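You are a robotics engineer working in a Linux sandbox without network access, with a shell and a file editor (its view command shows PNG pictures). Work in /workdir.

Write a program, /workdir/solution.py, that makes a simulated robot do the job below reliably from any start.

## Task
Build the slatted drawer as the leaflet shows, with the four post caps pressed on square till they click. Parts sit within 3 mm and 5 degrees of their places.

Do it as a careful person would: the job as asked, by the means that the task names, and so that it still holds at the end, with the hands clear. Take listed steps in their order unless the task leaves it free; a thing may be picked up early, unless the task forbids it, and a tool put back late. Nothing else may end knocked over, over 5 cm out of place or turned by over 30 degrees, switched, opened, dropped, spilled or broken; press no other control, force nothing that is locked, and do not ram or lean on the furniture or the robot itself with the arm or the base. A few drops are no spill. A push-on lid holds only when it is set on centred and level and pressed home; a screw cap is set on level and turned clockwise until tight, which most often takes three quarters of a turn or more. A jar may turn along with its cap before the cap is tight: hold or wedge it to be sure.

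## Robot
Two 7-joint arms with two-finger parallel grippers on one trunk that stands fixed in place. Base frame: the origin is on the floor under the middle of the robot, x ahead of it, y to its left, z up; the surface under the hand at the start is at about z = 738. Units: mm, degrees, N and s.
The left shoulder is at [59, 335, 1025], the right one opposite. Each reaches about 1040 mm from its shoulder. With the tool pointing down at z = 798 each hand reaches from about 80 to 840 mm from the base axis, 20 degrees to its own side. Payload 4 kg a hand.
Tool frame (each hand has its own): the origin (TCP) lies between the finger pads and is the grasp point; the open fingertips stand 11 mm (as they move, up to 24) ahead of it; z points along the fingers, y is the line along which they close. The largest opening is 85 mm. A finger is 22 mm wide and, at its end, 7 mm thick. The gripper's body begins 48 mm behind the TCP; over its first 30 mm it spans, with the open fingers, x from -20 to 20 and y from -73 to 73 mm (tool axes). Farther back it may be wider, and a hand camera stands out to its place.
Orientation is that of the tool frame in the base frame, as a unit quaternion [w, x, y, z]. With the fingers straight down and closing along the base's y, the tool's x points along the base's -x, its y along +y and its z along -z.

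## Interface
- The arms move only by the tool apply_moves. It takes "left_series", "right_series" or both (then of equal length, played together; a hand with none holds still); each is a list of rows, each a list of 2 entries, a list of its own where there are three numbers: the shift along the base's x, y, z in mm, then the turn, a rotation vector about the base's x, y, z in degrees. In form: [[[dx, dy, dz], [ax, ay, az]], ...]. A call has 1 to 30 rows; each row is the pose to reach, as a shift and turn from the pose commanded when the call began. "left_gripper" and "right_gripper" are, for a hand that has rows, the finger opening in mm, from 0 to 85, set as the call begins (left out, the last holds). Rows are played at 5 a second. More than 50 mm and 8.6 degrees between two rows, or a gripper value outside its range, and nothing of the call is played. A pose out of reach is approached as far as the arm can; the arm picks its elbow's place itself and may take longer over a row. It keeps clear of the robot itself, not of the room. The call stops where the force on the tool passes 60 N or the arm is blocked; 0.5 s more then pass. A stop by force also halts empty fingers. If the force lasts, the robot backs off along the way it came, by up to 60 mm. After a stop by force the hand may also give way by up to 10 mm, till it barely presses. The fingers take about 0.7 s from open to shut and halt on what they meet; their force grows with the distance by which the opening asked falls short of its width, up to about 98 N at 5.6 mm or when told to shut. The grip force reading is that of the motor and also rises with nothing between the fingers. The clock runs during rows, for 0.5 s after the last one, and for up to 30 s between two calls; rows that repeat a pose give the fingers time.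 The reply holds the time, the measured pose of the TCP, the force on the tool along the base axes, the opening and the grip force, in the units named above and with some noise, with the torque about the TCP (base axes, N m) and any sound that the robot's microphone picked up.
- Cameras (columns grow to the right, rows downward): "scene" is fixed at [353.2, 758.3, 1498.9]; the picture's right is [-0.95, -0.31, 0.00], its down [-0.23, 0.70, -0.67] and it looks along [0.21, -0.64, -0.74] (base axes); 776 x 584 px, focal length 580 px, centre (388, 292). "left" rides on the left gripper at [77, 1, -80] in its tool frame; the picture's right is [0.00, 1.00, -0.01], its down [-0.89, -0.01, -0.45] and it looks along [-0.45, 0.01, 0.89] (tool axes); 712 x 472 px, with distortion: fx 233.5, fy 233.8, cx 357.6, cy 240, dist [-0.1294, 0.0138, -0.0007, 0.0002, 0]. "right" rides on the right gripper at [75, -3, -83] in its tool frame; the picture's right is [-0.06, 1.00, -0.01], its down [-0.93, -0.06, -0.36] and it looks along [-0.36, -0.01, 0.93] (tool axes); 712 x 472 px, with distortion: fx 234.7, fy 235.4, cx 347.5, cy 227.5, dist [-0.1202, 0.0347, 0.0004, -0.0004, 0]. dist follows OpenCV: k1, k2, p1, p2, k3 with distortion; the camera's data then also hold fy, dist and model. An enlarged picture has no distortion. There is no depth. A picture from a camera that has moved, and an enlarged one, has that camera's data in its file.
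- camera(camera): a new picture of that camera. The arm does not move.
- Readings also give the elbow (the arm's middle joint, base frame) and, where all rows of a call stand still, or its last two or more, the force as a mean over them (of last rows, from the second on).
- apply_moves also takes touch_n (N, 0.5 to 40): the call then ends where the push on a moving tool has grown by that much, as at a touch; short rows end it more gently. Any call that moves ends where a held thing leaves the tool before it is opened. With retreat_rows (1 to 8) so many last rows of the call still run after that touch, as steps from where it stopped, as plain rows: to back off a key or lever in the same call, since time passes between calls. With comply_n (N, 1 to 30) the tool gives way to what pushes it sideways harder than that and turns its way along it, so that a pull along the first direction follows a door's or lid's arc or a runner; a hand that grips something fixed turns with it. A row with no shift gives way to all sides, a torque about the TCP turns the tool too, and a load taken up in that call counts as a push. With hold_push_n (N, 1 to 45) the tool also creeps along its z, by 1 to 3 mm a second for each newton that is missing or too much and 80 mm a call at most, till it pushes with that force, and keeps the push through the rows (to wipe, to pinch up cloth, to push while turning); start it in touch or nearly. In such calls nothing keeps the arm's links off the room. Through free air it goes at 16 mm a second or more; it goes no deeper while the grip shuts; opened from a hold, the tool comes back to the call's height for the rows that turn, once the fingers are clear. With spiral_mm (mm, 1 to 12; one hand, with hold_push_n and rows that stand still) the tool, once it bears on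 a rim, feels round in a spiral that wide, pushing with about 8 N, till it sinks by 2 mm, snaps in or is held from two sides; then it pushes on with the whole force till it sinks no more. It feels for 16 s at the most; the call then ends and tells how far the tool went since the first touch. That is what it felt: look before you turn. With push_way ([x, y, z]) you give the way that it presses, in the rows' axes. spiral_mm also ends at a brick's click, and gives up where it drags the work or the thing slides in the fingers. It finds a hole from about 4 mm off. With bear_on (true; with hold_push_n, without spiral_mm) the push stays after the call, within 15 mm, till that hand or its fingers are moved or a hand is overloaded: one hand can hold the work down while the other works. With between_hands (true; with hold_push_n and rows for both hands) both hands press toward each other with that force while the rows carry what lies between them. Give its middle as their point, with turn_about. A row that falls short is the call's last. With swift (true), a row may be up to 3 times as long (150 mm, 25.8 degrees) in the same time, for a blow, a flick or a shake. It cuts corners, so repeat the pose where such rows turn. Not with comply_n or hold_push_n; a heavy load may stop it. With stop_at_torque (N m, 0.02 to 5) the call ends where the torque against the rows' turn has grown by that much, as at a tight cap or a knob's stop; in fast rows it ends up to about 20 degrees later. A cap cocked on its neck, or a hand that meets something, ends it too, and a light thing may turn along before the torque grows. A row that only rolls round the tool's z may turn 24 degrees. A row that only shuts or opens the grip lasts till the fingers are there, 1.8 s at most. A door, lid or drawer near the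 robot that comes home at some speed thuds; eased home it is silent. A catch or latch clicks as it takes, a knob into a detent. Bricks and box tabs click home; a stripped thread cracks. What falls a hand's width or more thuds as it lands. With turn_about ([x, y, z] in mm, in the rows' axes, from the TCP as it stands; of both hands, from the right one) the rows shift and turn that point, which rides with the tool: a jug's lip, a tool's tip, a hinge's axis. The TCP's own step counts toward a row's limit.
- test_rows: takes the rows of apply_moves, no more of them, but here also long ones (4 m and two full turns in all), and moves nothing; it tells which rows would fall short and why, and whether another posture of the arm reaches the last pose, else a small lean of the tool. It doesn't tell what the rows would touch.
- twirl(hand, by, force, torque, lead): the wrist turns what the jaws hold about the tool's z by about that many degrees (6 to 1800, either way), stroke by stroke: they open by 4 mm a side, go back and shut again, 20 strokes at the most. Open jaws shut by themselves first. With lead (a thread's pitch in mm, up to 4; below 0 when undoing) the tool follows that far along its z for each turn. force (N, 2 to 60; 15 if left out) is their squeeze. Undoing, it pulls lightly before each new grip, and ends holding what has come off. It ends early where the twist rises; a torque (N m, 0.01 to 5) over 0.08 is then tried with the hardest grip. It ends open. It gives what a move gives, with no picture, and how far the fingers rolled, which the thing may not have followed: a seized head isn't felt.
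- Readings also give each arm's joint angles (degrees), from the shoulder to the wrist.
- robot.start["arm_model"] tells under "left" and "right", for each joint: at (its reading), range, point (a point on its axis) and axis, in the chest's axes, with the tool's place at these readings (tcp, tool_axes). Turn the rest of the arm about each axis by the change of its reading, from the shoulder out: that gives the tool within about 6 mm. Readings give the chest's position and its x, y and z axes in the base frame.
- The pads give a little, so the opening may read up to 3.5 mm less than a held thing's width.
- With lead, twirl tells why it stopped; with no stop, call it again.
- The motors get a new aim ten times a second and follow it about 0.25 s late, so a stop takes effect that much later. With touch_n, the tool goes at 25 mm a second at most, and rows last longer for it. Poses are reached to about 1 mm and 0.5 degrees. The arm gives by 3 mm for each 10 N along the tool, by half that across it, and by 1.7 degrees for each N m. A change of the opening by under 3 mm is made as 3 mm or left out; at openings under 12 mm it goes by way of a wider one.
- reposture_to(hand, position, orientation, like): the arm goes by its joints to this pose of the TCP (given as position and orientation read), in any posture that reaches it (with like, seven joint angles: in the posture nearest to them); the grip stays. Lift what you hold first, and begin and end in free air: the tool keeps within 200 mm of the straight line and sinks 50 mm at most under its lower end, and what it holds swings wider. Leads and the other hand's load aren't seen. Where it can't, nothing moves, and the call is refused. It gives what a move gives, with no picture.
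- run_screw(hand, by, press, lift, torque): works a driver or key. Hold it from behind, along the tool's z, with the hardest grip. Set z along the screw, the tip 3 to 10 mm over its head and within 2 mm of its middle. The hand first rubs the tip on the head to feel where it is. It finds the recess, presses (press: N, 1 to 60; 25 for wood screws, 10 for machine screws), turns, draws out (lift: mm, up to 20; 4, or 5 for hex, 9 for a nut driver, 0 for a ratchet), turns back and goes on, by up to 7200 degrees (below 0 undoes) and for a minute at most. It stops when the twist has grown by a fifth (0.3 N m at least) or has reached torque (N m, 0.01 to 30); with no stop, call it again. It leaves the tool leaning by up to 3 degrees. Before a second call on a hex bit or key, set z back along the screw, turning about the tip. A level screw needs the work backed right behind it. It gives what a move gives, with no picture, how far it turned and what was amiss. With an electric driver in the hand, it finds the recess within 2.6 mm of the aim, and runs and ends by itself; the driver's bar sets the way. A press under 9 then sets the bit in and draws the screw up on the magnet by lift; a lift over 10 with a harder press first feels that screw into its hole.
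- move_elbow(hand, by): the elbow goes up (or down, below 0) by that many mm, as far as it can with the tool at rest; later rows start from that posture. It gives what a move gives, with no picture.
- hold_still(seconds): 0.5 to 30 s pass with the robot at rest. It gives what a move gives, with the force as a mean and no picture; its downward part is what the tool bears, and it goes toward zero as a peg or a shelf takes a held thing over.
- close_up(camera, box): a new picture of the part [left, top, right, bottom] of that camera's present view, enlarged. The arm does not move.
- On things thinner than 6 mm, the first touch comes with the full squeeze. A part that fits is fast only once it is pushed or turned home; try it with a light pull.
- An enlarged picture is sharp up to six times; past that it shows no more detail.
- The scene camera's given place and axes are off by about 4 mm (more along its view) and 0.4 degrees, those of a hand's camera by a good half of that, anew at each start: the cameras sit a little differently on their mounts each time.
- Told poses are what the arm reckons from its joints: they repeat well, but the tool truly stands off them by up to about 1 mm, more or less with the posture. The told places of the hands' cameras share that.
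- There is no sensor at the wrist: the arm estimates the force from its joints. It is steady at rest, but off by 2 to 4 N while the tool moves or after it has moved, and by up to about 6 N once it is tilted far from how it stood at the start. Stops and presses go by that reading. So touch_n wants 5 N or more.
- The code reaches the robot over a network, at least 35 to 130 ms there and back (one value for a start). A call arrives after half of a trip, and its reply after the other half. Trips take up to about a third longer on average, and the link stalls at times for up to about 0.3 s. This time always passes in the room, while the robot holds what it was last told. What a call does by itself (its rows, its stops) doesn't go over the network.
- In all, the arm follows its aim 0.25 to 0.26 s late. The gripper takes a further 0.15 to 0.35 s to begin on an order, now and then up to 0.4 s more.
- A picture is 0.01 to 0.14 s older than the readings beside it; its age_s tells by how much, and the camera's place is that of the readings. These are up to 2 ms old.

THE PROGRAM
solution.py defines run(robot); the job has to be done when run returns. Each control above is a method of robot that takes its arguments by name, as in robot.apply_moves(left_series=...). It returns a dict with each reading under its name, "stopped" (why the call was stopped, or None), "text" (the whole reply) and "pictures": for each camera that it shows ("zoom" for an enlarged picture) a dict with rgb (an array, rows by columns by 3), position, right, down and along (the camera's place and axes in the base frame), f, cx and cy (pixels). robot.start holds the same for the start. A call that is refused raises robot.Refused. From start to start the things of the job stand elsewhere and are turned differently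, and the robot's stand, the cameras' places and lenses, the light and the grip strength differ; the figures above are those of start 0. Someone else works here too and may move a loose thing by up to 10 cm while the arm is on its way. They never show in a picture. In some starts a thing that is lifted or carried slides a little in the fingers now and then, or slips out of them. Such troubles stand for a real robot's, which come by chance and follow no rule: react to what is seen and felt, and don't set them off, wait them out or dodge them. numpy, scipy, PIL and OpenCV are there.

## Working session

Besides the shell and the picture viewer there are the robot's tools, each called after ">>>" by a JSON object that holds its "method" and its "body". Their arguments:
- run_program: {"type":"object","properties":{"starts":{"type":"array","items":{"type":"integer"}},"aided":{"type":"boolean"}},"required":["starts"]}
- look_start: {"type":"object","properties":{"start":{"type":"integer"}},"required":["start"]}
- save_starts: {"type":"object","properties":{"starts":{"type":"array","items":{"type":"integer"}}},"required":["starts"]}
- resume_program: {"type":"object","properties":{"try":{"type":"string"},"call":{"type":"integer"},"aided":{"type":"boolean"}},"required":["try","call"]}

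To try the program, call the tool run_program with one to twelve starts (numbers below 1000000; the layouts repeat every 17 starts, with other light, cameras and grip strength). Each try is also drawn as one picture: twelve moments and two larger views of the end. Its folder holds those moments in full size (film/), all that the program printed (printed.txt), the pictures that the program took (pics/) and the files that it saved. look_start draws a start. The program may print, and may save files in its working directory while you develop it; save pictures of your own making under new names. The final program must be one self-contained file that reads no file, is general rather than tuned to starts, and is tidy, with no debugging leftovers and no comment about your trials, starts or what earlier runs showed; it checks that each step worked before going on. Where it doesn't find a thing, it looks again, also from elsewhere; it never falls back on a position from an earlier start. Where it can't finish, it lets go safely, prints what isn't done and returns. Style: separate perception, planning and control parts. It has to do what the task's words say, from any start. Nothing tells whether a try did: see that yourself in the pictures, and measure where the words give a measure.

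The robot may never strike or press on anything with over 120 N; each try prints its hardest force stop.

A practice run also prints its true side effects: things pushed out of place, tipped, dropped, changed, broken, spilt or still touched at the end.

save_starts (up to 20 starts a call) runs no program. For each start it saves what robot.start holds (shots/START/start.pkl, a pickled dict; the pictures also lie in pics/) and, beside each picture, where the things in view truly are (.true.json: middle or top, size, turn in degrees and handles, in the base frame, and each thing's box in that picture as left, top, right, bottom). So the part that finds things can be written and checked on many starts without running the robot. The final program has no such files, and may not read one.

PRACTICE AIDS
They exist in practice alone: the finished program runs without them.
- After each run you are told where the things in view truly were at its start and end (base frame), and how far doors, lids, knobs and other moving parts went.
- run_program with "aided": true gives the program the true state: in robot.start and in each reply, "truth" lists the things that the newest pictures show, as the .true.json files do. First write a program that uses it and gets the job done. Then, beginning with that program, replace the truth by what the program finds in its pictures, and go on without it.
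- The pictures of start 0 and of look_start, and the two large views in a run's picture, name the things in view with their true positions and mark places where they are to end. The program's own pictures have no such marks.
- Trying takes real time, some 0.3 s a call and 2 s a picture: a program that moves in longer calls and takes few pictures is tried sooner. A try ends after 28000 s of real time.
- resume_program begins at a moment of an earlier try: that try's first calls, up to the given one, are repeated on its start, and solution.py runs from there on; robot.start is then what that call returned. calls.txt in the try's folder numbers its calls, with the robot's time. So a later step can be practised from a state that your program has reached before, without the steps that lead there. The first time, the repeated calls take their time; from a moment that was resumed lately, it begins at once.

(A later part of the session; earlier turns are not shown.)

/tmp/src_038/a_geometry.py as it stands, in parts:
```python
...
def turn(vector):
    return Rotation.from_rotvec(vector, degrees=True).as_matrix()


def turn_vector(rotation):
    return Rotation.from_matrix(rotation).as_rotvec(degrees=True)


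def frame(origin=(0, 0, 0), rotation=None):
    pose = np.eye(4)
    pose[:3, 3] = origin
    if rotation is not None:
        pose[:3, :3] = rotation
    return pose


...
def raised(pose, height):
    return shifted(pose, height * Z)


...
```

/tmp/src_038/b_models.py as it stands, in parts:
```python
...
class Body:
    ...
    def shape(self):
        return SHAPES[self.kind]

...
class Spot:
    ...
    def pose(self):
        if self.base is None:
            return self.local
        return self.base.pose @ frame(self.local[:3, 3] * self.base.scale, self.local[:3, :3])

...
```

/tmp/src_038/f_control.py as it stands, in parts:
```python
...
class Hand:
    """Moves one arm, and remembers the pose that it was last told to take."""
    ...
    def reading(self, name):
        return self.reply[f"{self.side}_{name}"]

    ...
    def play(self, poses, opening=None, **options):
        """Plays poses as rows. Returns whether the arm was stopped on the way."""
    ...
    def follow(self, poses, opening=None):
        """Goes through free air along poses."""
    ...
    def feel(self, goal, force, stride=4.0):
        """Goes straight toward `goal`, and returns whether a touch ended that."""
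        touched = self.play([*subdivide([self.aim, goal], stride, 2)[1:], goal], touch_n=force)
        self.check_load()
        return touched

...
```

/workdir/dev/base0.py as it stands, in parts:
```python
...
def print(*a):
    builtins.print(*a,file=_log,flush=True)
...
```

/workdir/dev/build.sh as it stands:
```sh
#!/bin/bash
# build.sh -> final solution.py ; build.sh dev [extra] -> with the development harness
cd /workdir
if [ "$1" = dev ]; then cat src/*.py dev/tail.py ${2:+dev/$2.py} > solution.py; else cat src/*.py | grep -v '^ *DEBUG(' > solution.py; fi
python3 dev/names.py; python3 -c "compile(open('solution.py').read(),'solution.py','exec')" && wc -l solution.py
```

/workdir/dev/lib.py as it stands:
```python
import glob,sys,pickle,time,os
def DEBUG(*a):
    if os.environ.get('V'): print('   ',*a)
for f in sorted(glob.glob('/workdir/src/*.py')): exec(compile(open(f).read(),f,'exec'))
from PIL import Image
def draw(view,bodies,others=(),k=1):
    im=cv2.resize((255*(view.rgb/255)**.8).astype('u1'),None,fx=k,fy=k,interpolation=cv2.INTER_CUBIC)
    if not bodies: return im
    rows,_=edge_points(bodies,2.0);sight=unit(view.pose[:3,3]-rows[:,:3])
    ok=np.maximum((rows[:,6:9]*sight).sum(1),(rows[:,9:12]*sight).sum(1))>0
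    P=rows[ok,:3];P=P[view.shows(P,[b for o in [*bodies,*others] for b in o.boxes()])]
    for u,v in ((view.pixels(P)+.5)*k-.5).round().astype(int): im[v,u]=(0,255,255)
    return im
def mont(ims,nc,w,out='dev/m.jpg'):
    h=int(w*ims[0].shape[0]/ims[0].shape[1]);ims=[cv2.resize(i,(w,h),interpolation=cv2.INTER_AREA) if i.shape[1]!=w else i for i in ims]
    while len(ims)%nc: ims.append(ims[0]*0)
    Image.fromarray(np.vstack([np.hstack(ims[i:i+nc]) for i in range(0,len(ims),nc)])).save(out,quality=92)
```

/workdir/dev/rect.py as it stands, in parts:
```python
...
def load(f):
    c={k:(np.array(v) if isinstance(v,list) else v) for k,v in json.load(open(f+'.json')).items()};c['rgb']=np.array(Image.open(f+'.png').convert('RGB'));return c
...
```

View /workdir/dev/m.jpg

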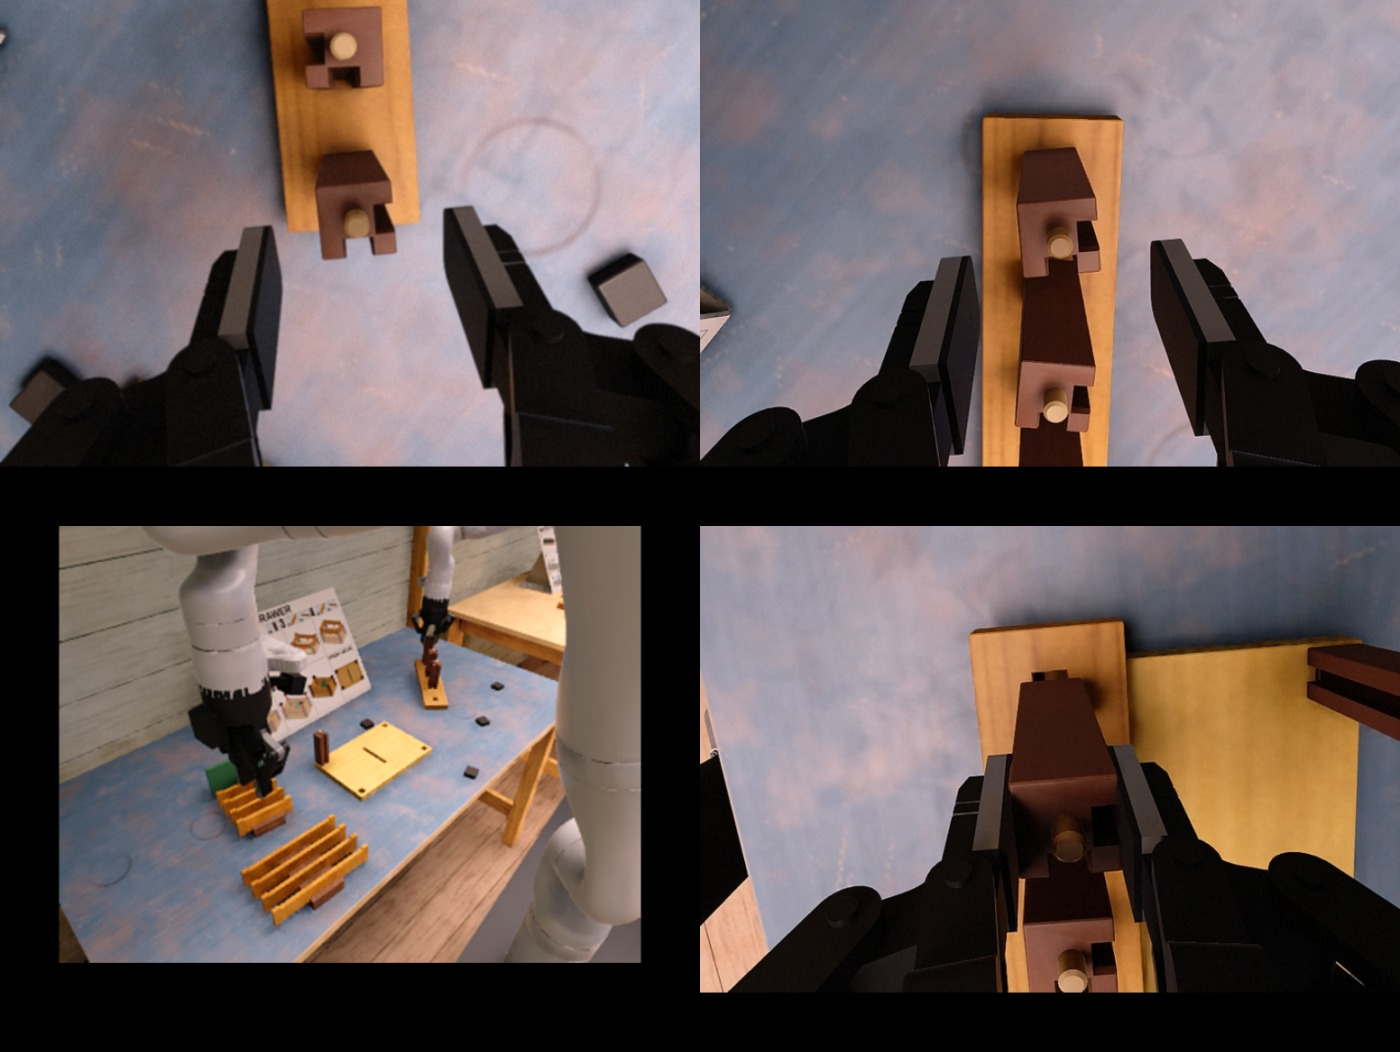

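```bash
cd /workdir && cat > dev/x9.py <<'E'

# experiment: lifts a gripped post, with pictures
def _exp(robot):
    st = robot.start
    side = min(('left', 'right'), key=lambda s: abs(st[s + '_finger_gap'] - 24) + 100 * (st[s + '_grasp_force'] < 20))
    base = pickle.load(open('/workdir/dev/start.pkl', 'rb'))
    robot.start = dict(base, **{k: v for k, v in st.items() if k != 'pictures'})
    h = Hand(robot, side); h.opening = 0
    def rep(n): print(n, np.round(h.pose[:3, 3] - p0[:3, 3], 1), np.round(turn_vector(h.pose[:3, :3] @ p0[:3, :3].T), 1), h.reading('ft_force'), h.reading('moment'), h.gap, [l for l in h.reply['text'].split('\n') if 'heard' in l])
    def pic(n):
        for c in (side, 'scene'):
            cv2.imwrite(f'x_{n}_{c}.png', np.asarray(robot.camera(camera=c)['pictures'][c]['rgb'], 'u1')[..., ::-1])
    p0 = h.pose; rep('start'); pic(0)
    h.feel(raised(h.aim, 34), 25, 5); rep('up'); pic(1)
    h.follow([raised(p0, 70)]); rep('up70'); pic(2)
_run = _exp
E
dev/build.sh dev x9
```

```text
2791 solution.py
```

>>> {"method": "resume_program", "body": {"try": "048_start1012", "call": 79, "aided": true}}

```text
start 1012: the program ran to its end; ended at 156 s after 8 calls; force stops 0; side effects: sd post is still touched; picture: runs/049_start1012/film.png
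truly, at the start (base frame, mm): drawer bottom middle [572.0, 83.0, 746.0], turned -96.0 degrees; corner post middle [604.0, -214.0, 798.0], turned 127.0 degrees; corner post middle [637.0, -259.0, 798.0], turned 34.0 degrees; corner post middle [670.0, -305.0, 798.0], turned 122.0 degrees; corner post middle [704.0, -351.0, 798.0], turned 132.0 degrees; long slat middle [409.0, 439.0, 771.0], turned 81.0 degrees; long slat middle [442.0, 434.0, 771.0], turned 81.0 degrees; long slat middle [475.0, 429.0, 771.0], turned 81.0 degrees; long slat middle [508.0, 424.0, 771.0], turned 81.0 degrees; short slat middle [612.0, 401.0, 771.0], turned 77.0 degrees; short slat middle [644.0, 394.0, 771.0], turned 77.0 degrees; short slat middle [677.0, 386.0, 771.0], turned -104.0 degrees; short slat middle [709.0, 379.0, 771.0], turned 77.0 degrees; divider middle [741.0, 372.0, 795.0], turned 77.0 degrees; post cap middle [678.0, -19.0, 744.0], turned -102.0 degrees; post cap middle [440.0, -238.0, 744.0], turned 63.0 degrees
truly, at the end (base frame, mm): drawer bottom middle [573.0, 84.0, 746.0], turned -96.0 degrees; corner post middle [652.0, 188.0, 796.0], turned 174.0 degrees; corner post middle [624.0, -265.0, 848.0], turned 41.0 degrees; corner post middle [661.0, -306.0, 856.0], turned 128.0 degrees; corner post middle [704.0, -351.0, 867.0], turned 133.0 degrees; long slat middle [409.0, 439.0, 771.0], turned 81.0 degrees; long slat middle [442.0, 434.0, 771.0], turned 81.0 degrees; long slat middle [475.0, 429.0, 771.0], turned 81.0 degrees; long slat middle [508.0, 424.0, 771.0], turned 81.0 degrees; short slat middle [612.0, 401.0, 771.0], turned 77.0 degrees; short slat middle [644.0, 394.0, 771.0], turned 77.0 degrees; short slat middle [677.0, 386.0, 771.0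], turned -104.0 degrees; short slat middle [709.0, 379.0, 771.0], turned 77.0 degrees; divider middle [741.0, 372.0, 795.0], turned 77.0 degrees; post cap middle [678.0, -19.0, 744.0], turned -102.0 degrees; post cap middle [440.0, -238.0, 744.0], turned 63.0 degrees
start [0. 0. 0.] [0. 0. 0.] [2.9, 0.3, 0.9] [-0.24, 0.24, -0.04] 25.1 []
up [-0.4  0.3 33. ] [-0.3 -0.1 -0. ] [-0.3, 1.5, -3.6] [-0.37, -0.26, 0.03] 25.1 []
up70 [-0.5 -0.1 69.1] [0. 0. 0.] [2.2, 1.5, -3.2] [-0.41, 0.21, -0.06] 25.1 []
```

>>> {"method": "resume_program", "body": {"try": "048_start1013", "call": 89, "aided": true}}

```text
start 1013: the program ran to its end; ended at 172 s after 8 calls; force stops 0; side effects: sd post is still touched; picture: runs/050_start1013/film.png
truly, at the start (base frame, mm): drawer bottom middle [583.0, 39.0, 746.0], turned -102.0 degrees; corner post middle [639.0, -201.0, 796.0], turned -19.0 degrees; corner post middle [625.0, -254.0, 796.0], turned -15.0 degrees; corner post middle [611.0, -306.0, 796.0], turned 159.0 degrees; corner post middle [596.0, -359.0, 796.0], turned -99.0 degrees; long slat middle [382.0, 342.0, 770.0], turned 82.0 degrees; long slat middle [414.0, 338.0, 770.0], turned 82.0 degrees; long slat middle [446.0, 333.0, 770.0], turned 82.0 degrees; long slat middle [477.0, 329.0, 770.0], turned 82.0 degrees; short slat middle [600.0, 335.0, 770.0], turned 97.0 degrees; short slat middle [632.0, 339.0, 770.0], turned 97.0 degrees; short slat middle [664.0, 343.0, 770.0], turned 97.0 degrees; short slat middle [695.0, 346.0, 770.0], turned 97.0 degrees; divider middle [727.0, 350.0, 793.0], turned 97.0 degrees; post cap middle [434.0, 76.0, 744.0], turned -145.0 degrees; post cap middle [739.0, -440.0, 744.0], turned 173.0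 degrees
truly, at the end (base frame, mm): drawer bottom middle [582.0, 39.0, 746.0], turned -102.0 degrees; corner post middle [623.0, -193.0, 841.0], turned -13.0 degrees; corner post middle [540.0, 158.0, 794.0], turned -102.0 degrees; corner post middle [669.0, 130.0, 794.0], turned 168.0 degrees; corner post middle [597.0, -359.0, 866.0], turned -99.0 degrees; long slat middle [382.0, 342.0, 770.0], turned 82.0 degrees; long slat middle [414.0, 338.0, 770.0], turned 82.0 degrees; long slat middle [446.0, 333.0, 770.0], turned 82.0 degrees; long slat middle [477.0, 329.0, 770.0], turned 82.0 degrees; short slat middle [600.0, 335.0, 770.0], turned 97.0 degrees; short slat middle [632.0, 339.0, 770.0], turned 97.0 degrees; short slat middle [664.0, 343.0, 770.0], turned 97.0 degrees; short slat middle [695.0, 346.0, 770.0], turned 97.0 degrees; divider middle [727.0, 350.0, 793.0], turned 97.0 degrees; post cap middle [434.0, 76.0, 744.0], turned -145.0 degrees; post cap middle [739.0, -440.0, 744.0], turned 173.0 degrees
start [0. 0. 0.] [0. 0. 0.] [-0.9, 0.2, 1.9] [-0.17, 0.02, -0.09] 24.4 []
up [ 0.2  0.  34. ] [0. 0. 0.] [0.1, 0.3, -2.0] [-0.17, -0.13, -0.21] 24.4 []
up70 [-0.1 -0.2 69.8] [0. 0. 0.] [-0.5, 0.2, -1.3] [-0.06, -0.05, -0.21] 24.4 []
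```

```bash
cd /workdir && python3 - <<'E'
exec(open('/workdir/dev/lib.py').read())
def L(p):
    im=np.array(Image.open(p).convert('RGB'));c=np.zeros((472,712,3),'u1');k=min(472/im.shape[0],712/im.shape[1]);im=cv2.resize(im,None,fx=k,fy=k)[:472,:712];c[:im.shape[0],:im.shape[1]]=im;return c
mont([L(f'runs/{r}/x_{n}.png') for r in('049_start1012','050_start1013') for n in('0_right','1_right','1_scene')],3,520)
E
python3 - <<'E'
s=open('/workdir/dev/x9.py').read()
s=s.replace("    h.feel(raised(h.aim, 34)","    h.play([frame(p0[:3, 3], turn(-6 * Z) @ p0[:3, :3])] * 2); rep('twist')\n    h.feel(raised(h.aim, 34)").replace("h.follow([raised(p0, 70)])","h.follow([raised(h.aim, 36)])")
open('/workdir/dev/x10.py','w').write(s)
E
dev/build.sh dev x10
```

```text
2792 solution.py
```

View /workdir/dev/m.jpg

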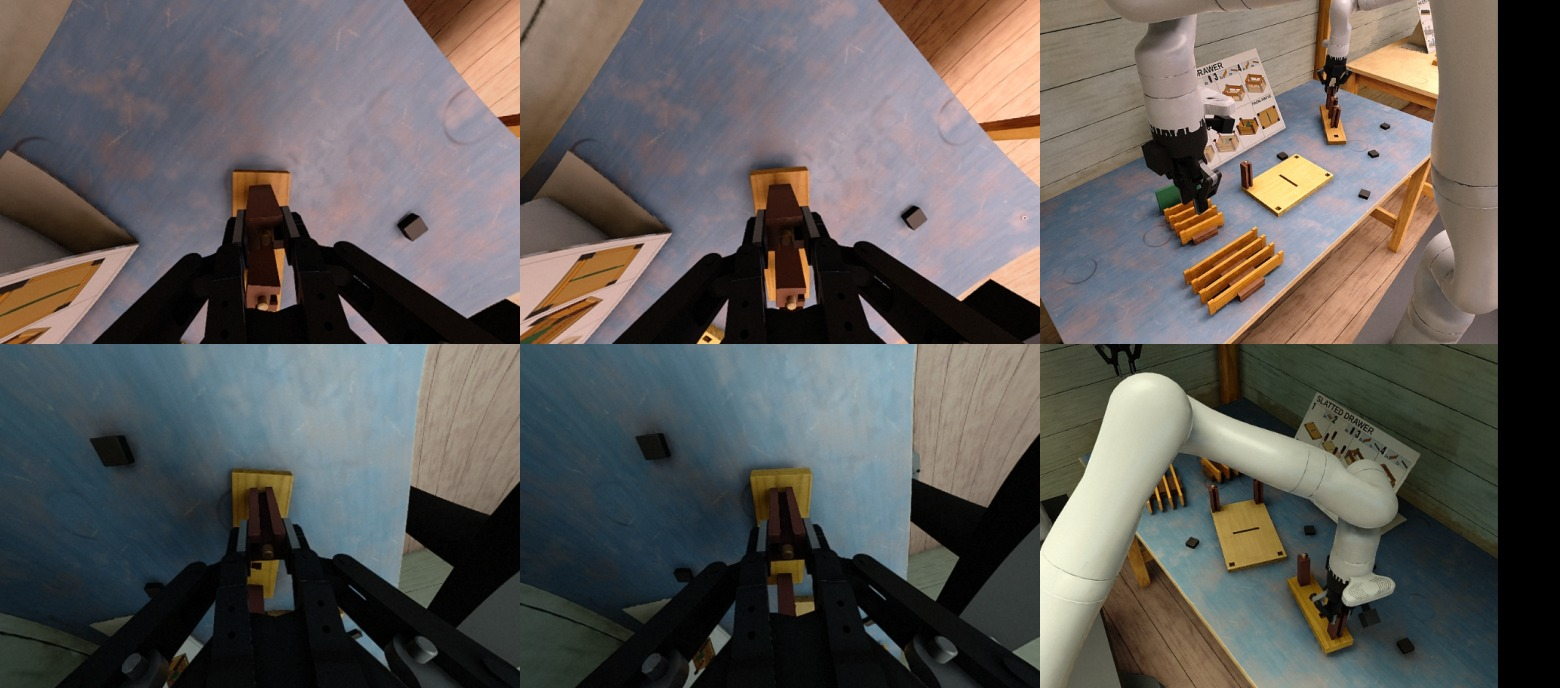

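>>> {"method": "resume_program", "body": {"try": "048_start1012", "call": 79, "aided": true}}

```text
start 1012: the program ran to its end; ended at 157 s after 9 calls; force stops 0; side effects: sd post is still touched; picture: runs/051_start1012/film.png
truly, at the start (base frame, mm): drawer bottom middle [572.0, 83.0, 746.0], turned -96.0 degrees; corner post middle [604.0, -214.0, 798.0], turned 127.0 degrees; corner post middle [637.0, -259.0, 798.0], turned 34.0 degrees; corner post middle [670.0, -305.0, 798.0], turned 122.0 degrees; corner post middle [704.0, -351.0, 798.0], turned 132.0 degrees; long slat middle [409.0, 439.0, 771.0], turned 81.0 degrees; long slat middle [442.0, 434.0, 771.0], turned 81.0 degrees; long slat middle [475.0, 429.0, 771.0], turned 81.0 degrees; long slat middle [508.0, 424.0, 771.0], turned 81.0 degrees; short slat middle [612.0, 401.0, 771.0], turned 77.0 degrees; short slat middle [644.0, 394.0, 771.0], turned 77.0 degrees; short slat middle [677.0, 386.0, 771.0], turned -104.0 degrees; short slat middle [709.0, 379.0, 771.0], turned 77.0 degrees; divider middle [741.0, 372.0, 795.0], turned 77.0 degrees; post cap middle [678.0, -19.0, 744.0], turned -102.0 degrees; post cap middle [440.0, -238.0, 744.0], turned 63.0 degrees
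truly, at the end (base frame, mm): drawer bottom middle [573.0, 84.0, 746.0], turned -96.0 degrees; corner post middle [652.0, 188.0, 796.0], turned 174.0 degrees; corner post middle [637.0, -259.0, 798.0], turned 34.0 degrees; corner post middle [670.0, -305.0, 798.0], turned 122.0 degrees; corner post middle [703.0, -350.0, 868.0], turned 126.0 degrees; long slat middle [409.0, 439.0, 771.0], turned 81.0 degrees; long slat middle [442.0, 434.0, 771.0], turned 81.0 degrees; long slat middle [475.0, 429.0, 771.0], turned 81.0 degrees; long slat middle [508.0, 424.0, 771.0], turned 81.0 degrees; short slat middle [612.0, 401.0, 771.0], turned 77.0 degrees; short slat middle [644.0, 394.0, 771.0], turned 77.0 degrees; short slat middle [677.0, 386.0, 771.0], turned -104.0 degrees; short slat middle [709.0, 379.0, 771.0], turned 77.0 degrees; divider middle [741.0, 372.0, 795.0], turned 77.0 degrees; post cap middle [678.0, -19.0, 744.0], turned -102.0 degrees; post cap middle [440.0, -238.0, 744.0], turned 63.0 degrees
start [0. 0. 0.] [0. 0. 0.] [2.9, 0.3, 0.9] [-0.24, 0.24, -0.04] 25.1 []
twist [-0.3  0.3  0. ] [ 0.1 -0.  -6. ] [1.1, 0.3, 3.8] [-0.06, 0.31, 0.04] 25.1 []
up [-0.5  0.2 33. ] [ 0.1 -0.  -5.9] [2.6, 0.9, -0.8] [-0.14, 0.36, -0.07] 25.1 []
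up70 [-0.3  0.3 69.7] [ 0.1 -0.  -5.9] [2.7, 1.0, -2.3] [-0.17, 0.32, -0.08] 25.1 []
```

>>> {"method": "resume_program", "body": {"try": "048_start1013", "call": 89, "aided": true}}

```text
start 1013: the program ran to its end; ended at 173 s after 9 calls; force stops 0; side effects: sd post is still touched; picture: runs/052_start1013/film.png
truly, at the start (base frame, mm): drawer bottom middle [583.0, 39.0, 746.0], turned -102.0 degrees; corner post middle [639.0, -201.0, 796.0], turned -19.0 degrees; corner post middle [625.0, -254.0, 796.0], turned -15.0 degrees; corner post middle [611.0, -306.0, 796.0], turned 159.0 degrees; corner post middle [596.0, -359.0, 796.0], turned -99.0 degrees; long slat middle [382.0, 342.0, 770.0], turned 82.0 degrees; long slat middle [414.0, 338.0, 770.0], turned 82.0 degrees; long slat middle [446.0, 333.0, 770.0], turned 82.0 degrees; long slat middle [477.0, 329.0, 770.0], turned 82.0 degrees; short slat middle [600.0, 335.0, 770.0], turned 97.0 degrees; short slat middle [632.0, 339.0, 770.0], turned 97.0 degrees; short slat middle [664.0, 343.0, 770.0], turned 97.0 degrees; short slat middle [695.0, 346.0, 770.0], turned 97.0 degrees; divider middle [727.0, 350.0, 793.0], turned 97.0 degrees; post cap middle [434.0, 76.0, 744.0], turned -145.0 degrees; post cap middle [739.0, -440.0, 744.0], turned 173.0 degrees
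truly, at the end (base frame, mm): drawer bottom middle [582.0, 39.0, 746.0], turned -102.0 degrees; corner post middle [639.0, -201.0, 796.0], turned -19.0 degrees; corner post middle [540.0, 158.0, 794.0], turned -102.0 degrees; corner post middle [669.0, 130.0, 794.0], turned 168.0 degrees; corner post middle [597.0, -359.0, 866.0], turned -105.0 degrees; long slat middle [382.0, 342.0, 770.0], turned 82.0 degrees; long slat middle [414.0, 338.0, 770.0], turned 82.0 degrees; long slat middle [446.0, 333.0, 770.0], turned 82.0 degrees; long slat middle [477.0, 329.0, 770.0], turned 82.0 degrees; short slat middle [600.0, 335.0, 770.0], turned 97.0 degrees; short slat middle [632.0, 339.0, 770.0], turned 97.0 degrees; short slat middle [664.0, 343.0, 770.0], turned 97.0 degrees; short slat middle [695.0, 346.0, 770.0], turned 97.0 degrees; divider middle [727.0, 350.0, 793.0], turned 97.0 degrees; post cap middle [434.0, 76.0, 744.0], turned -145.0 degrees; post cap middle [739.0, -440.0, 744.0], turned 173.0 degrees
start [0. 0. 0.] [0. 0. 0.] [-0.9, 0.2, 1.9] [-0.17, 0.02, -0.09] 24.4 []
twist [0.  0.4 0. ] [-0.  -0.  -5.7] [-0.6, 2.4, 1.2] [-0.12, -0.05, 0.01] 24.4 []
up [ 0.1  0.3 34.2] [-0.  -0.  -5.7] [0.1, 1.2, -0.9] [0.08, 0.04, -0.16] 24.4 []
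up70 [ 0.  -0.3 70.4] [-0.  -0.  -5.7] [-1.0, 0.9, 0.6] [0.27, 0.05, -0.07] 24.4 []
```

```bash
cd /workdir && grep -n "^def \|^class \|^    def " src/c_perception.py src/c_strays.py src/a_geometry.py | cut -c1-150; sed -n '/^def edge_points/,/^def find_table/p' src/c_perception.py | head -260
```

```text
src/c_perception.py:13:def ramp(value, zero, one):
src/c_perception.py:17:def likeness(rgb, material):
src/c_perception.py:40:def camera_pose(picture):
src/c_perception.py:46:class Mount:
src/c_perception.py:52:class View:
src/c_perception.py:55:    def __init__(self, picture, mount, blinds):
src/c_perception.py:65:    def pose(self):
src/c_perception.py:68:    def pixels(self, points, pose=None):
src/c_perception.py:73:    def at_height(self, pixels, heights):
src/c_perception.py:79:    def colours(self, pixels):
src/c_perception.py:83:    def shows(self, points, screens, pose=None):
src/c_perception.py:94:    def free(self, pixels):
src/c_perception.py:106:def edge_points(bodies, spacing):
src/c_perception.py:123:def edge_profiles(view, pose, samples, screens, taps):
src/c_perception.py:163:class Scan:
src/c_perception.py:171:    def best_on_grid(self, reach):
src/c_perception.py:186:    def nearest_edges(self, expected, width):
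src/c_perception.py:196:    def solve(self, so_far, prior):
src/c_perception.py:215:class Fit:
src/c_perception.py:229:    def sound(self):
src/c_perception.py:233:    def merit(self):
src/c_perception.py:237:def twist(values):
src/c_perception.py:241:def twist_slopes(pose, places, across):
src/c_perception.py:248:def fit(bodies, views, sigma, reach=None, others=(), pivot=None, growth=0.0, mounts=()):
src/c_perception.py:267:    def scan(span):
src/c_perception.py:308:def fit_resting(bodies, views, others, shift=6.0, yaw=4.0, height=0.7, **options):
src/c_perception.py:315:def colour_ends(board, view):
src/c_perception.py:329:def fit_lengthwise(board, views, sigma, reach, others=()):
src/c_perception.py:342:def shift_in_fingers(part, pads, view):
src/c_perception.py:362:def slide_in_fingers(board, pivot, views):
src/c_perception.py:381:def groove_turn(post, views, others):
src/c_perception.py:408:def balance_colours(views, height):
src/c_perception.py:422:def plan_map(views, height, area, cue, tall=False):
src/c_perception.py:445:def cue_for(material):
src/c_perception.py:447:    def cue(rgb, view):
src/c_perception.py:464:def footprint_kernel(half, yaw):
src/c_perception.py:479:def peaks(values, cells, kernels, half, count, allowed=True):
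src/c_perception.py:496:def footprint_peaks(values, cells, half, count, allowed):
src/c_perception.py:503:def within(outline, places):
src/c_perception.py:510:def find_table(views, height):
src/c_perception.py:522:def find(model, views, known, count, outline):
src/c_perception.py:548:def find_bottom(views, scene, height_doubt, growth):
src/c_perception.py:564:def leaflet_kernel(yaw):
src/c_perception.py:575:def find_leaflet(views, table):
src/c_strays.py:9:class EdgeMap:
src/c_strays.py:12:    def __init__(self, view, material, scene):
src/c_strays.py:34:    def along(self, values, starts, ends):
src/c_strays.py:40:    def strength(self, starts, ends):
src/c_strays.py:45:    def segments(self, count):
src/c_strays.py:54:def lines_in_space(maps, table, longest):
src/c_strays.py:73:def poses_on_line(half, line):
src/c_strays.py:87:def outline_scores(half, poses, maps):
src/c_strays.py:103:def fit_stray(part, views, others, doubt=(3, 3, 3, 6, 6, 6), reach=None):
src/c_strays.py:109:def laid_level(part, views, others, table):
src/c_strays.py:121:def tenon_support(post, views, others):
src/c_strays.py:129:def right_way_round(part, views, others):
src/c_strays.py:144:def hole_on_top(cap, views):
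src/c_strays.py:161:def find_strays(model, views, scene, hints):
src/a_geometry.py:32:def turn(vector):
src/a_geometry.py:36:def turn_vector(rotation):
src/a_geometry.py:40:def frame(origin=(0, 0, 0), rotation=None):
src/a_geometry.py:48:def upright(x, y, z, yaw=0.0):
src/a_geometry.py:52:def inverse(pose):
src/a_geometry.py:56:def carry(pose, points):
src/a_geometry.py:60:def shifted(pose, shift):
src/a_geometry.py:64:def raised(pose, height):
src/a_geometry.py:68:def backed(tool, distance):
src/a_geometry.py:72:def norm(vectors):
src/a_geometry.py:76:def unit(vectors):
src/a_geometry.py:80:def wrap(angle, period=360.0):
src/a_geometry.py:84:def heading(vector):
src/a_geometry.py:88:def yaw_of(pose):
src/a_geometry.py:92:def angle_between(a, b):
src/a_geometry.py:96:def difference(a, b):
src/a_geometry.py:101:def blend(a, b, share):
src/a_geometry.py:107:def subdivide(poses, shift, angle):
src/a_geometry.py:116:def lean_and_spin(rotation):
src/a_geometry.py:122:def tool_pose(origin, spin, lean=(0, 0, 0)):
src/a_geometry.py:128:class Box:
src/a_geometry.py:133:    def spanning(xs, ys, zs):
src/a_geometry.py:137:    def placed(self, pose, scale=1.0):
src/a_geometry.py:140:    def local(self, points):
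src/a_geometry.py:143:    def distance(self, points):
src/a_geometry.py:148:    def hides(self, eye, points, margin=0.0):
src/a_geometry.py:156:    def corners(self):
src/a_geometry.py:159:    def outline(self, spacing):
def edge_points(bodies, spacing):
    """Points along the bodies' edges: place, direction, face normals, radius, length, material."""
    rows, materials = [], []
    for body in bodies:
        rotation = body.pose[:3, :3]
        for edge in body.shape.edges:
            length = norm(edge.end - edge.start) - 3
            count = int(np.ceil(length / spacing))
            way = unit(edge.end - edge.start)
            places = edge.start + np.outer(1.5 + (np.arange(count) + 0.5) * length / count, way)
            rest = [*rotation @ way, *rotation @ edge.normals[0], *rotation @ edge.normals[1],
                    edge.radius, length / count]
            rows.append(np.hstack([carry(body.pose, places * body.scale), np.tile(rest, (count, 1))]))
            materials += [body.shape.material] * count
    return np.vstack(rows), np.array(materials)


def edge_profiles(view, pose, samples, screens, taps):
    """Scans a picture across the visible model edges, at the offsets `taps`.

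    Returns, for each sample: its place, the direction of the scan, the length of edge that it
    stands for, the size of a pixel there, and the edge strength at each tap.
    """
    rows, materials = samples
    eye = pose[:3, 3]
    sight = unit(eye - rows[:, :3])
    facing = np.stack([(rows[:, 6:9] * sight).sum(1), (rows[:, 9:12] * sight).sum(1)])
    keep = (facing.max(0) > 0.03) & (norm(np.cross(rows[:, 3:6], sight)) > 0.12)
    keep[keep] = view.shows(rows[keep, :3], screens, pose)
    if keep.sum() < 4:
        return None
    rows, materials, sight = rows[keep], materials[keep], sight[keep]
    crease = facing.min(0)[keep] > 0.03
    along, corner, radius = rows[:, 3:6], rows[:, 6:9] + rows[:, 9:12], rows[:, 12:13]
    across = np.cross(along, sight)
    length = rows[:, 13] * norm(across) * np.where(crease & (radius[:, 0] > 0), 0.35, 1)
    across = unit(across) * np.where((across * corner).sum(1) < 0, -1, 1)[:, None]
    places = rows[:, :3] + radius * (np.where(crease[:, None], unit(corner), across) - corner)

    pixel = 1 / norm(view.pixels(places + across, pose) - view.pixels(places, pose))
    scan = places[:, None] + taps[:, None] * across[:, None]
    stride = along[:, None] * np.clip(2 * pixel, 0.5, 1.2)[:, None, None]
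    rgb = sum(view.colours(view.pixels(scan + k * stride, pose)) for k in (-1, 0, 1)) / 3
    step = taps[1] - taps[0]
    blur = max(np.median(pixel), 0.22) / step
    rgb = cv2.GaussianBlur(rgb, (0, 1), 0.7 * blur)
    level = cv2.GaussianBlur(rgb.mean(axis=2), (0, 1), 8 * blur) + 20
    contrast = norm(np.gradient(rgb, axis=1)) * 2 * blur / level
    inside = np.roll(rgb, int(np.ceil(2 * blur)), axis=1)
    for material in set(materials):
        own = materials == material
        like = cv2.GaussianBlur(likeness(inside[own], material), (0, 1), 2 * blur)
        contrast[own] *= ramp(like, -0.08, 0.45)
    return places, across, length, pixel, contrast / (contrast + 0.2)


@dataclass
class Scan:
    """Edge strengths across model edges, and how the unknowns shift those edges."""
    slopes: np.ndarray
    length: np.ndarray
    pixel: np.ndarray
    strength: np.ndarray
    taps: np.ndarray

    def best_on_grid(self, reach):
        """The shift and turn, within `reach`, that lays most of the model on edges."""
        lever = np.percentile(np.abs(self.slopes[:, :6]), 95, axis=0)
        stride = max(1.0, np.median(self.pixel))
        ticks = [np.linspace(-r, r, 2 * min(int(np.ceil(r * arm / stride)), 10) + 1)
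                 for r, arm in zip(reach, lever)]
        grid = np.stack(np.meshgrid(*ticks), axis=-1).reshape(-1, 6)
        step = self.taps[1] - self.taps[0]
        some = np.unique(np.linspace(0, len(self.length) - 1, 500).astype(int))
        wide = cv2.dilate(self.strength[some], np.ones((1, int(stride / step) | 1)))
        wide = cv2.GaussianBlur(wide, (0, 1), 0.3 * stride / step)
        score = sum(length * strength.take(np.rint((grid @ slopes - self.taps[0]) / step).astype(int), mode="clip")
                    for length, strength, slopes in zip(self.length[some], wide, self.slopes[some, :6]))
        return grid[np.argmax(score * (1 - 0.02 * norm(grid / np.maximum(reach, 1e-6))))]

    def nearest_edges(self, expected, width):
        """Offset and strength of the likeliest edge near each sample's expected offset."""
        s, row = self.strength, np.arange(len(self.length))
        peaks = s[:, 1:-1] * ((s[:, 1:-1] >= s[:, :-2]) & (s[:, 1:-1] > s[:, 2:]))
        near = np.exp(-0.5 * ((self.taps[1:-1] - expected[:, None]) / width[:, None]) ** 2)
        k = np.argmax(peaks * near, axis=1) + 1
        bend = np.minimum(s[row, k - 1] - 2 * s[row, k] + s[row, k + 1], -1e-6)
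        fine = np.clip(0.5 * (s[row, k - 1] - s[row, k + 1]) / bend, -0.5, 0.5)
        return self.taps[k] + fine * (self.taps[1] - self.taps[0]), peaks[row, k - 1]

    def solve(self, so_far, prior):
        """Robust least squares. Returns the unknowns' change and spread, and the edges' support."""
        change, tolerance = np.zeros(len(prior)), np.maximum(0.55, self.pixel)
        scaled = self.slopes * prior
        for widen in (2.5, 2.0, 1.5, 1.0, 1.0):
            expected = self.slopes @ change
            offset, strength = self.nearest_edges(expected, widen * tolerance)
            miss = np.abs(offset - expected) / (widen * tolerance)
            weight = (ramp(strength, 0.1, 0.6) * np.clip(1 - (miss / 2) ** 2, 0, 1) ** 2
                      * self.length / 25 / (0.35 * tolerance) ** 2)
            spread = np.linalg.inv((scaled.T * weight) @ scaled + np.eye(len(prior)))
            change = prior * (spread @ ((scaled.T * weight) @ offset - so_far / prior))
        found = ramp(strength, 0.1, 0.3) * ramp(miss, 1.6, 0.8)
        supports = [np.average(found, weights=self.length * share + 1e-9)
                    for share in (1, self.slopes[:, 0] ** 2, self.slopes[:, 1] ** 2)]
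        return change, prior * np.sqrt(np.diag(spread)), supports


@dataclass
class Fit:
    """`motion` takes the bodies to where they are seen.

    `support` is the share of their edges that was found, `firmness` the same share among the
    edges that pin down the less certain of x and y.
    """
    motion: np.ndarray
    growth: float = 1.0
    support: float = 0.0
    firmness: float = 0.0
    spread: np.ndarray = field(default_factory=lambda: np.full(6, np.inf))
    corrections: dict = field(default_factory=dict)

    @property
    def sound(self):
        return self.support > 0.5 and self.firmness > 0.35

    @property
    def merit(self):
        return self.support - 0.15 * self.spread[:2].max()


def twist(values):
    return frame(values[:3], turn(values[3:6]))


def twist_slopes(pose, places, across):
    """How far edges shift for each mm along and each degree about the axes of `pose`."""
    rotation = pose[:3, :3]
    return np.hstack([across @ rotation,
                      np.radians(np.cross(places - pose[:3, 3], across) @ rotation)])


def fit(bodies, views, sigma, reach=None, others=(), pivot=None, growth=0.0, mounts=()):
    """Moves `bodies`, as one, onto their edges in `views`.

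    `sigma` is the doubt in their pose and `reach` the range that is searched, both as shifts
    and turns in the frame `pivot`. `others` may hide them. With `growth`, their size is fitted
    too, and so are the corrections of the cameras in `mounts`.
    """
    pivot = bodies[0].pose if pivot is None else pivot
    wobble = 0.4 if len(views) > 1 else 0.0
    prior = np.maximum(1e-6, [*sigma, growth, *([2.5] * 3 + [0.3] * 3) * len(mounts),
                              *[wobble] * (3 * len(views))])
    unknowns = np.zeros(len(prior))
    of_mount = {mount: slice(7 + 6 * i, 13 + 6 * i) for i, mount in enumerate(mounts)}
    first = 7 + 6 * len(mounts)
    of_view = [slice(first + 3 * i, first + 3 * i + 3) for i in range(len(views))]
    spacing = np.clip(max(norm(body.bounds().half) for body in bodies) / 25, 1.5, 6)
    near = [box for other in others if norm(other.middle() - bodies[0].middle()) < 330
            for box in other.boxes()]

    def scan(span):
        motion = pivot @ twist(unknowns) @ inverse(pivot)
        moved = [Body(b.kind, motion @ b.pose, b.scale * (1 + unknowns[6])) for b in bodies]
        samples = edge_points(moved, spacing)
        screens = [box for body in moved for box in body.boxes()] + near
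        step = np.clip(0.6 * min(norm(view.pose[:3, 3] - moved[0].middle()) / view.focal
                                 for view in views), max(0.15, span / 70), 0.7)
        taps, parts = np.arange(-span, span, step), []
        for view, own in zip(views, of_view):
            mount = of_mount.get(view.mount)
            pose = shifted(view.pose @ twist(unknowns[mount]) if mount else view.pose, unknowns[own])
            profiles = edge_profiles(view, pose, samples, screens, taps)
            if profiles:
                places, across = profiles[:2]
                slopes = np.zeros((len(places), len(prior)))
                slopes[:, :6] = twist_slopes(shifted(pivot, pivot[:3, :3] @ unknowns[:3]), places, across)
                slopes[:, 6] = ((places - moved[0].pose[:3, 3]) * across).sum(1)
                slopes[:, own] = -across
                if mount:
                    slopes[:, mount] = -twist_slopes(pose, places, across)
                parts.append((slopes, *profiles[2:]))
        return Scan(*map(np.concatenate, zip(*parts)), taps) if parts else None

    if reach is not None:
        lever = max(norm(body.bounds().corners() - pivot[:3, 3]).max() for body in bodies)
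        coarse = scan(4 + norm(reach[:3]) + lever * np.radians(norm(reach[3:])))
        if coarse:
            unknowns[:6] = coarse.best_on_grid(np.array(reach, float))
    for _ in range(4):
        fine = scan(7.0)
        if fine is None:
            return Fit(np.eye(4))
        change, spread, supports = fine.solve(unknowns, prior)
        unknowns += change
        if np.abs(fine.slopes @ change).max() < 0.7:
            break
    return Fit(pivot @ twist(unknowns) @ inverse(pivot), 1 + unknowns[6],
               supports[0], min(supports), spread[:6],
               {mount: mount.correction @ twist(unknowns[own]) for mount, own in of_mount.items()})


def fit_resting(bodies, views, others, shift=6.0, yaw=4.0, height=0.7, **options):
    """Fits bodies that can only have slid and turned on what they stand on."""
    pivot = upright(*bodies[0].middle(), yaw_of(bodies[0].pose))
    return fit(bodies, views, (shift, shift, height, 0.1, 0.1, yaw),
               (shift, shift, height if height > 2 else 0, 0, 0, yaw), others, pivot, **options)


def colour_ends(board, view):
    """At how many of a board's two ends its colour is seen to stop; fractions where unclear."""
    core, eye, count = board.core(), view.pose[:3, 3], 0.0
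    for side in (1, -1):
        points = carry(core.pose, np.array([(side * (core.half[0] + past), 0, height * core.half[2])
                                            for past in (-9, -6, -3, 3, 6, 9) for height in (-0.9, 0, 0.9)]))
        seen = view.shows(points, [])
        inside = np.any([box.hides(eye, 3 * points - 2 * eye) for box in board.boxes()], axis=0)
        like = likeness(view.colours(view.pixels(points)[None])[0], board.shape.material)
        if (seen & inside).any() and (seen & ~inside).any():
            count += max(like[seen & inside].mean() - like[seen & ~inside].mean(), 0)
    return count


def fit_lengthwise(board, views, sigma, reach, others=()):
    """Fits a board from several starts along its length, as one side of an ear can pass for the other."""
    options = []
    for along in range(-18, 19, 6):
        start = frame(along * board.pose[:3, 0])
        result = fit([board.at(start @ board.pose)], views, sigma, reach, others)
        result.motion = result.motion @ start
        ends = max(colour_ends(board.at(result.motion @ board.pose), view) for view in views)
        options.append((result.support + result.firmness + ends - 0.15 * bool(along), result))
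    DEBUG("  lengthwise", *["%.2f=%.2f/%.2f@%.1f" % (m, r.support, r.firmness, (inverse(board.pose) @ r.motion @ board.pose)[0, 3]) for m, r in options])
    return max(options, key=lambda option: option[0])[1]


def shift_in_fingers(part, pads, view):
    """How a held part lies otherwise than was thought, as far as the hand's own camera can tell.

    Returns that motion, and a rough measure of how far a board has also sunk between the `pads`:
    infinite if the board has swung, or isn't seen clearly.
    """
    if part.kind not in BOARDS:
        result = fit([part], [view], (0.25, 0.3, 8, 0.2, 0.2, 0.2), (0, 0, 15, 0, 0, 0), (), pads)
        DEBUG("  load", part.kind, round(result.support, 2), TWIST(inverse(pads) @ result.motion @ pads), np.round(result.spread[::2], 1), SHOW([view], [part], result.motion), CHECK(part.at(result.motion @ part.pose), pads))
        return result.motion if result.support > 0.4 else np.eye(4), 0.0
    result = fit([part], [view], (1, 0.5, 6, 0.5, 4, 0.5), (0, 0, 12, 0, 0, 0), (), pads)
    local = inverse(pads) @ result.motion @ pads
    shift, swing = local[:3, 3], turn_vector(local[:3, :3])
    DEBUG("  load", part.kind, round(result.support, 2), TWIST(local))
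    if result.support < 0.7:
        return np.eye(4), np.inf
    kept = frame(shift * Y, turn(swing * (X + Z) / 2))
    return pads @ kept @ inverse(pads), shift[2] if abs(swing[1]) < 3.5 else np.inf


def slide_in_fingers(board, pivot, views):
    """The motion by which a held board has slid, and swung about the y axis of `pivot`."""
    guesses = []
    for swing in range(-40, 41, 8):
```

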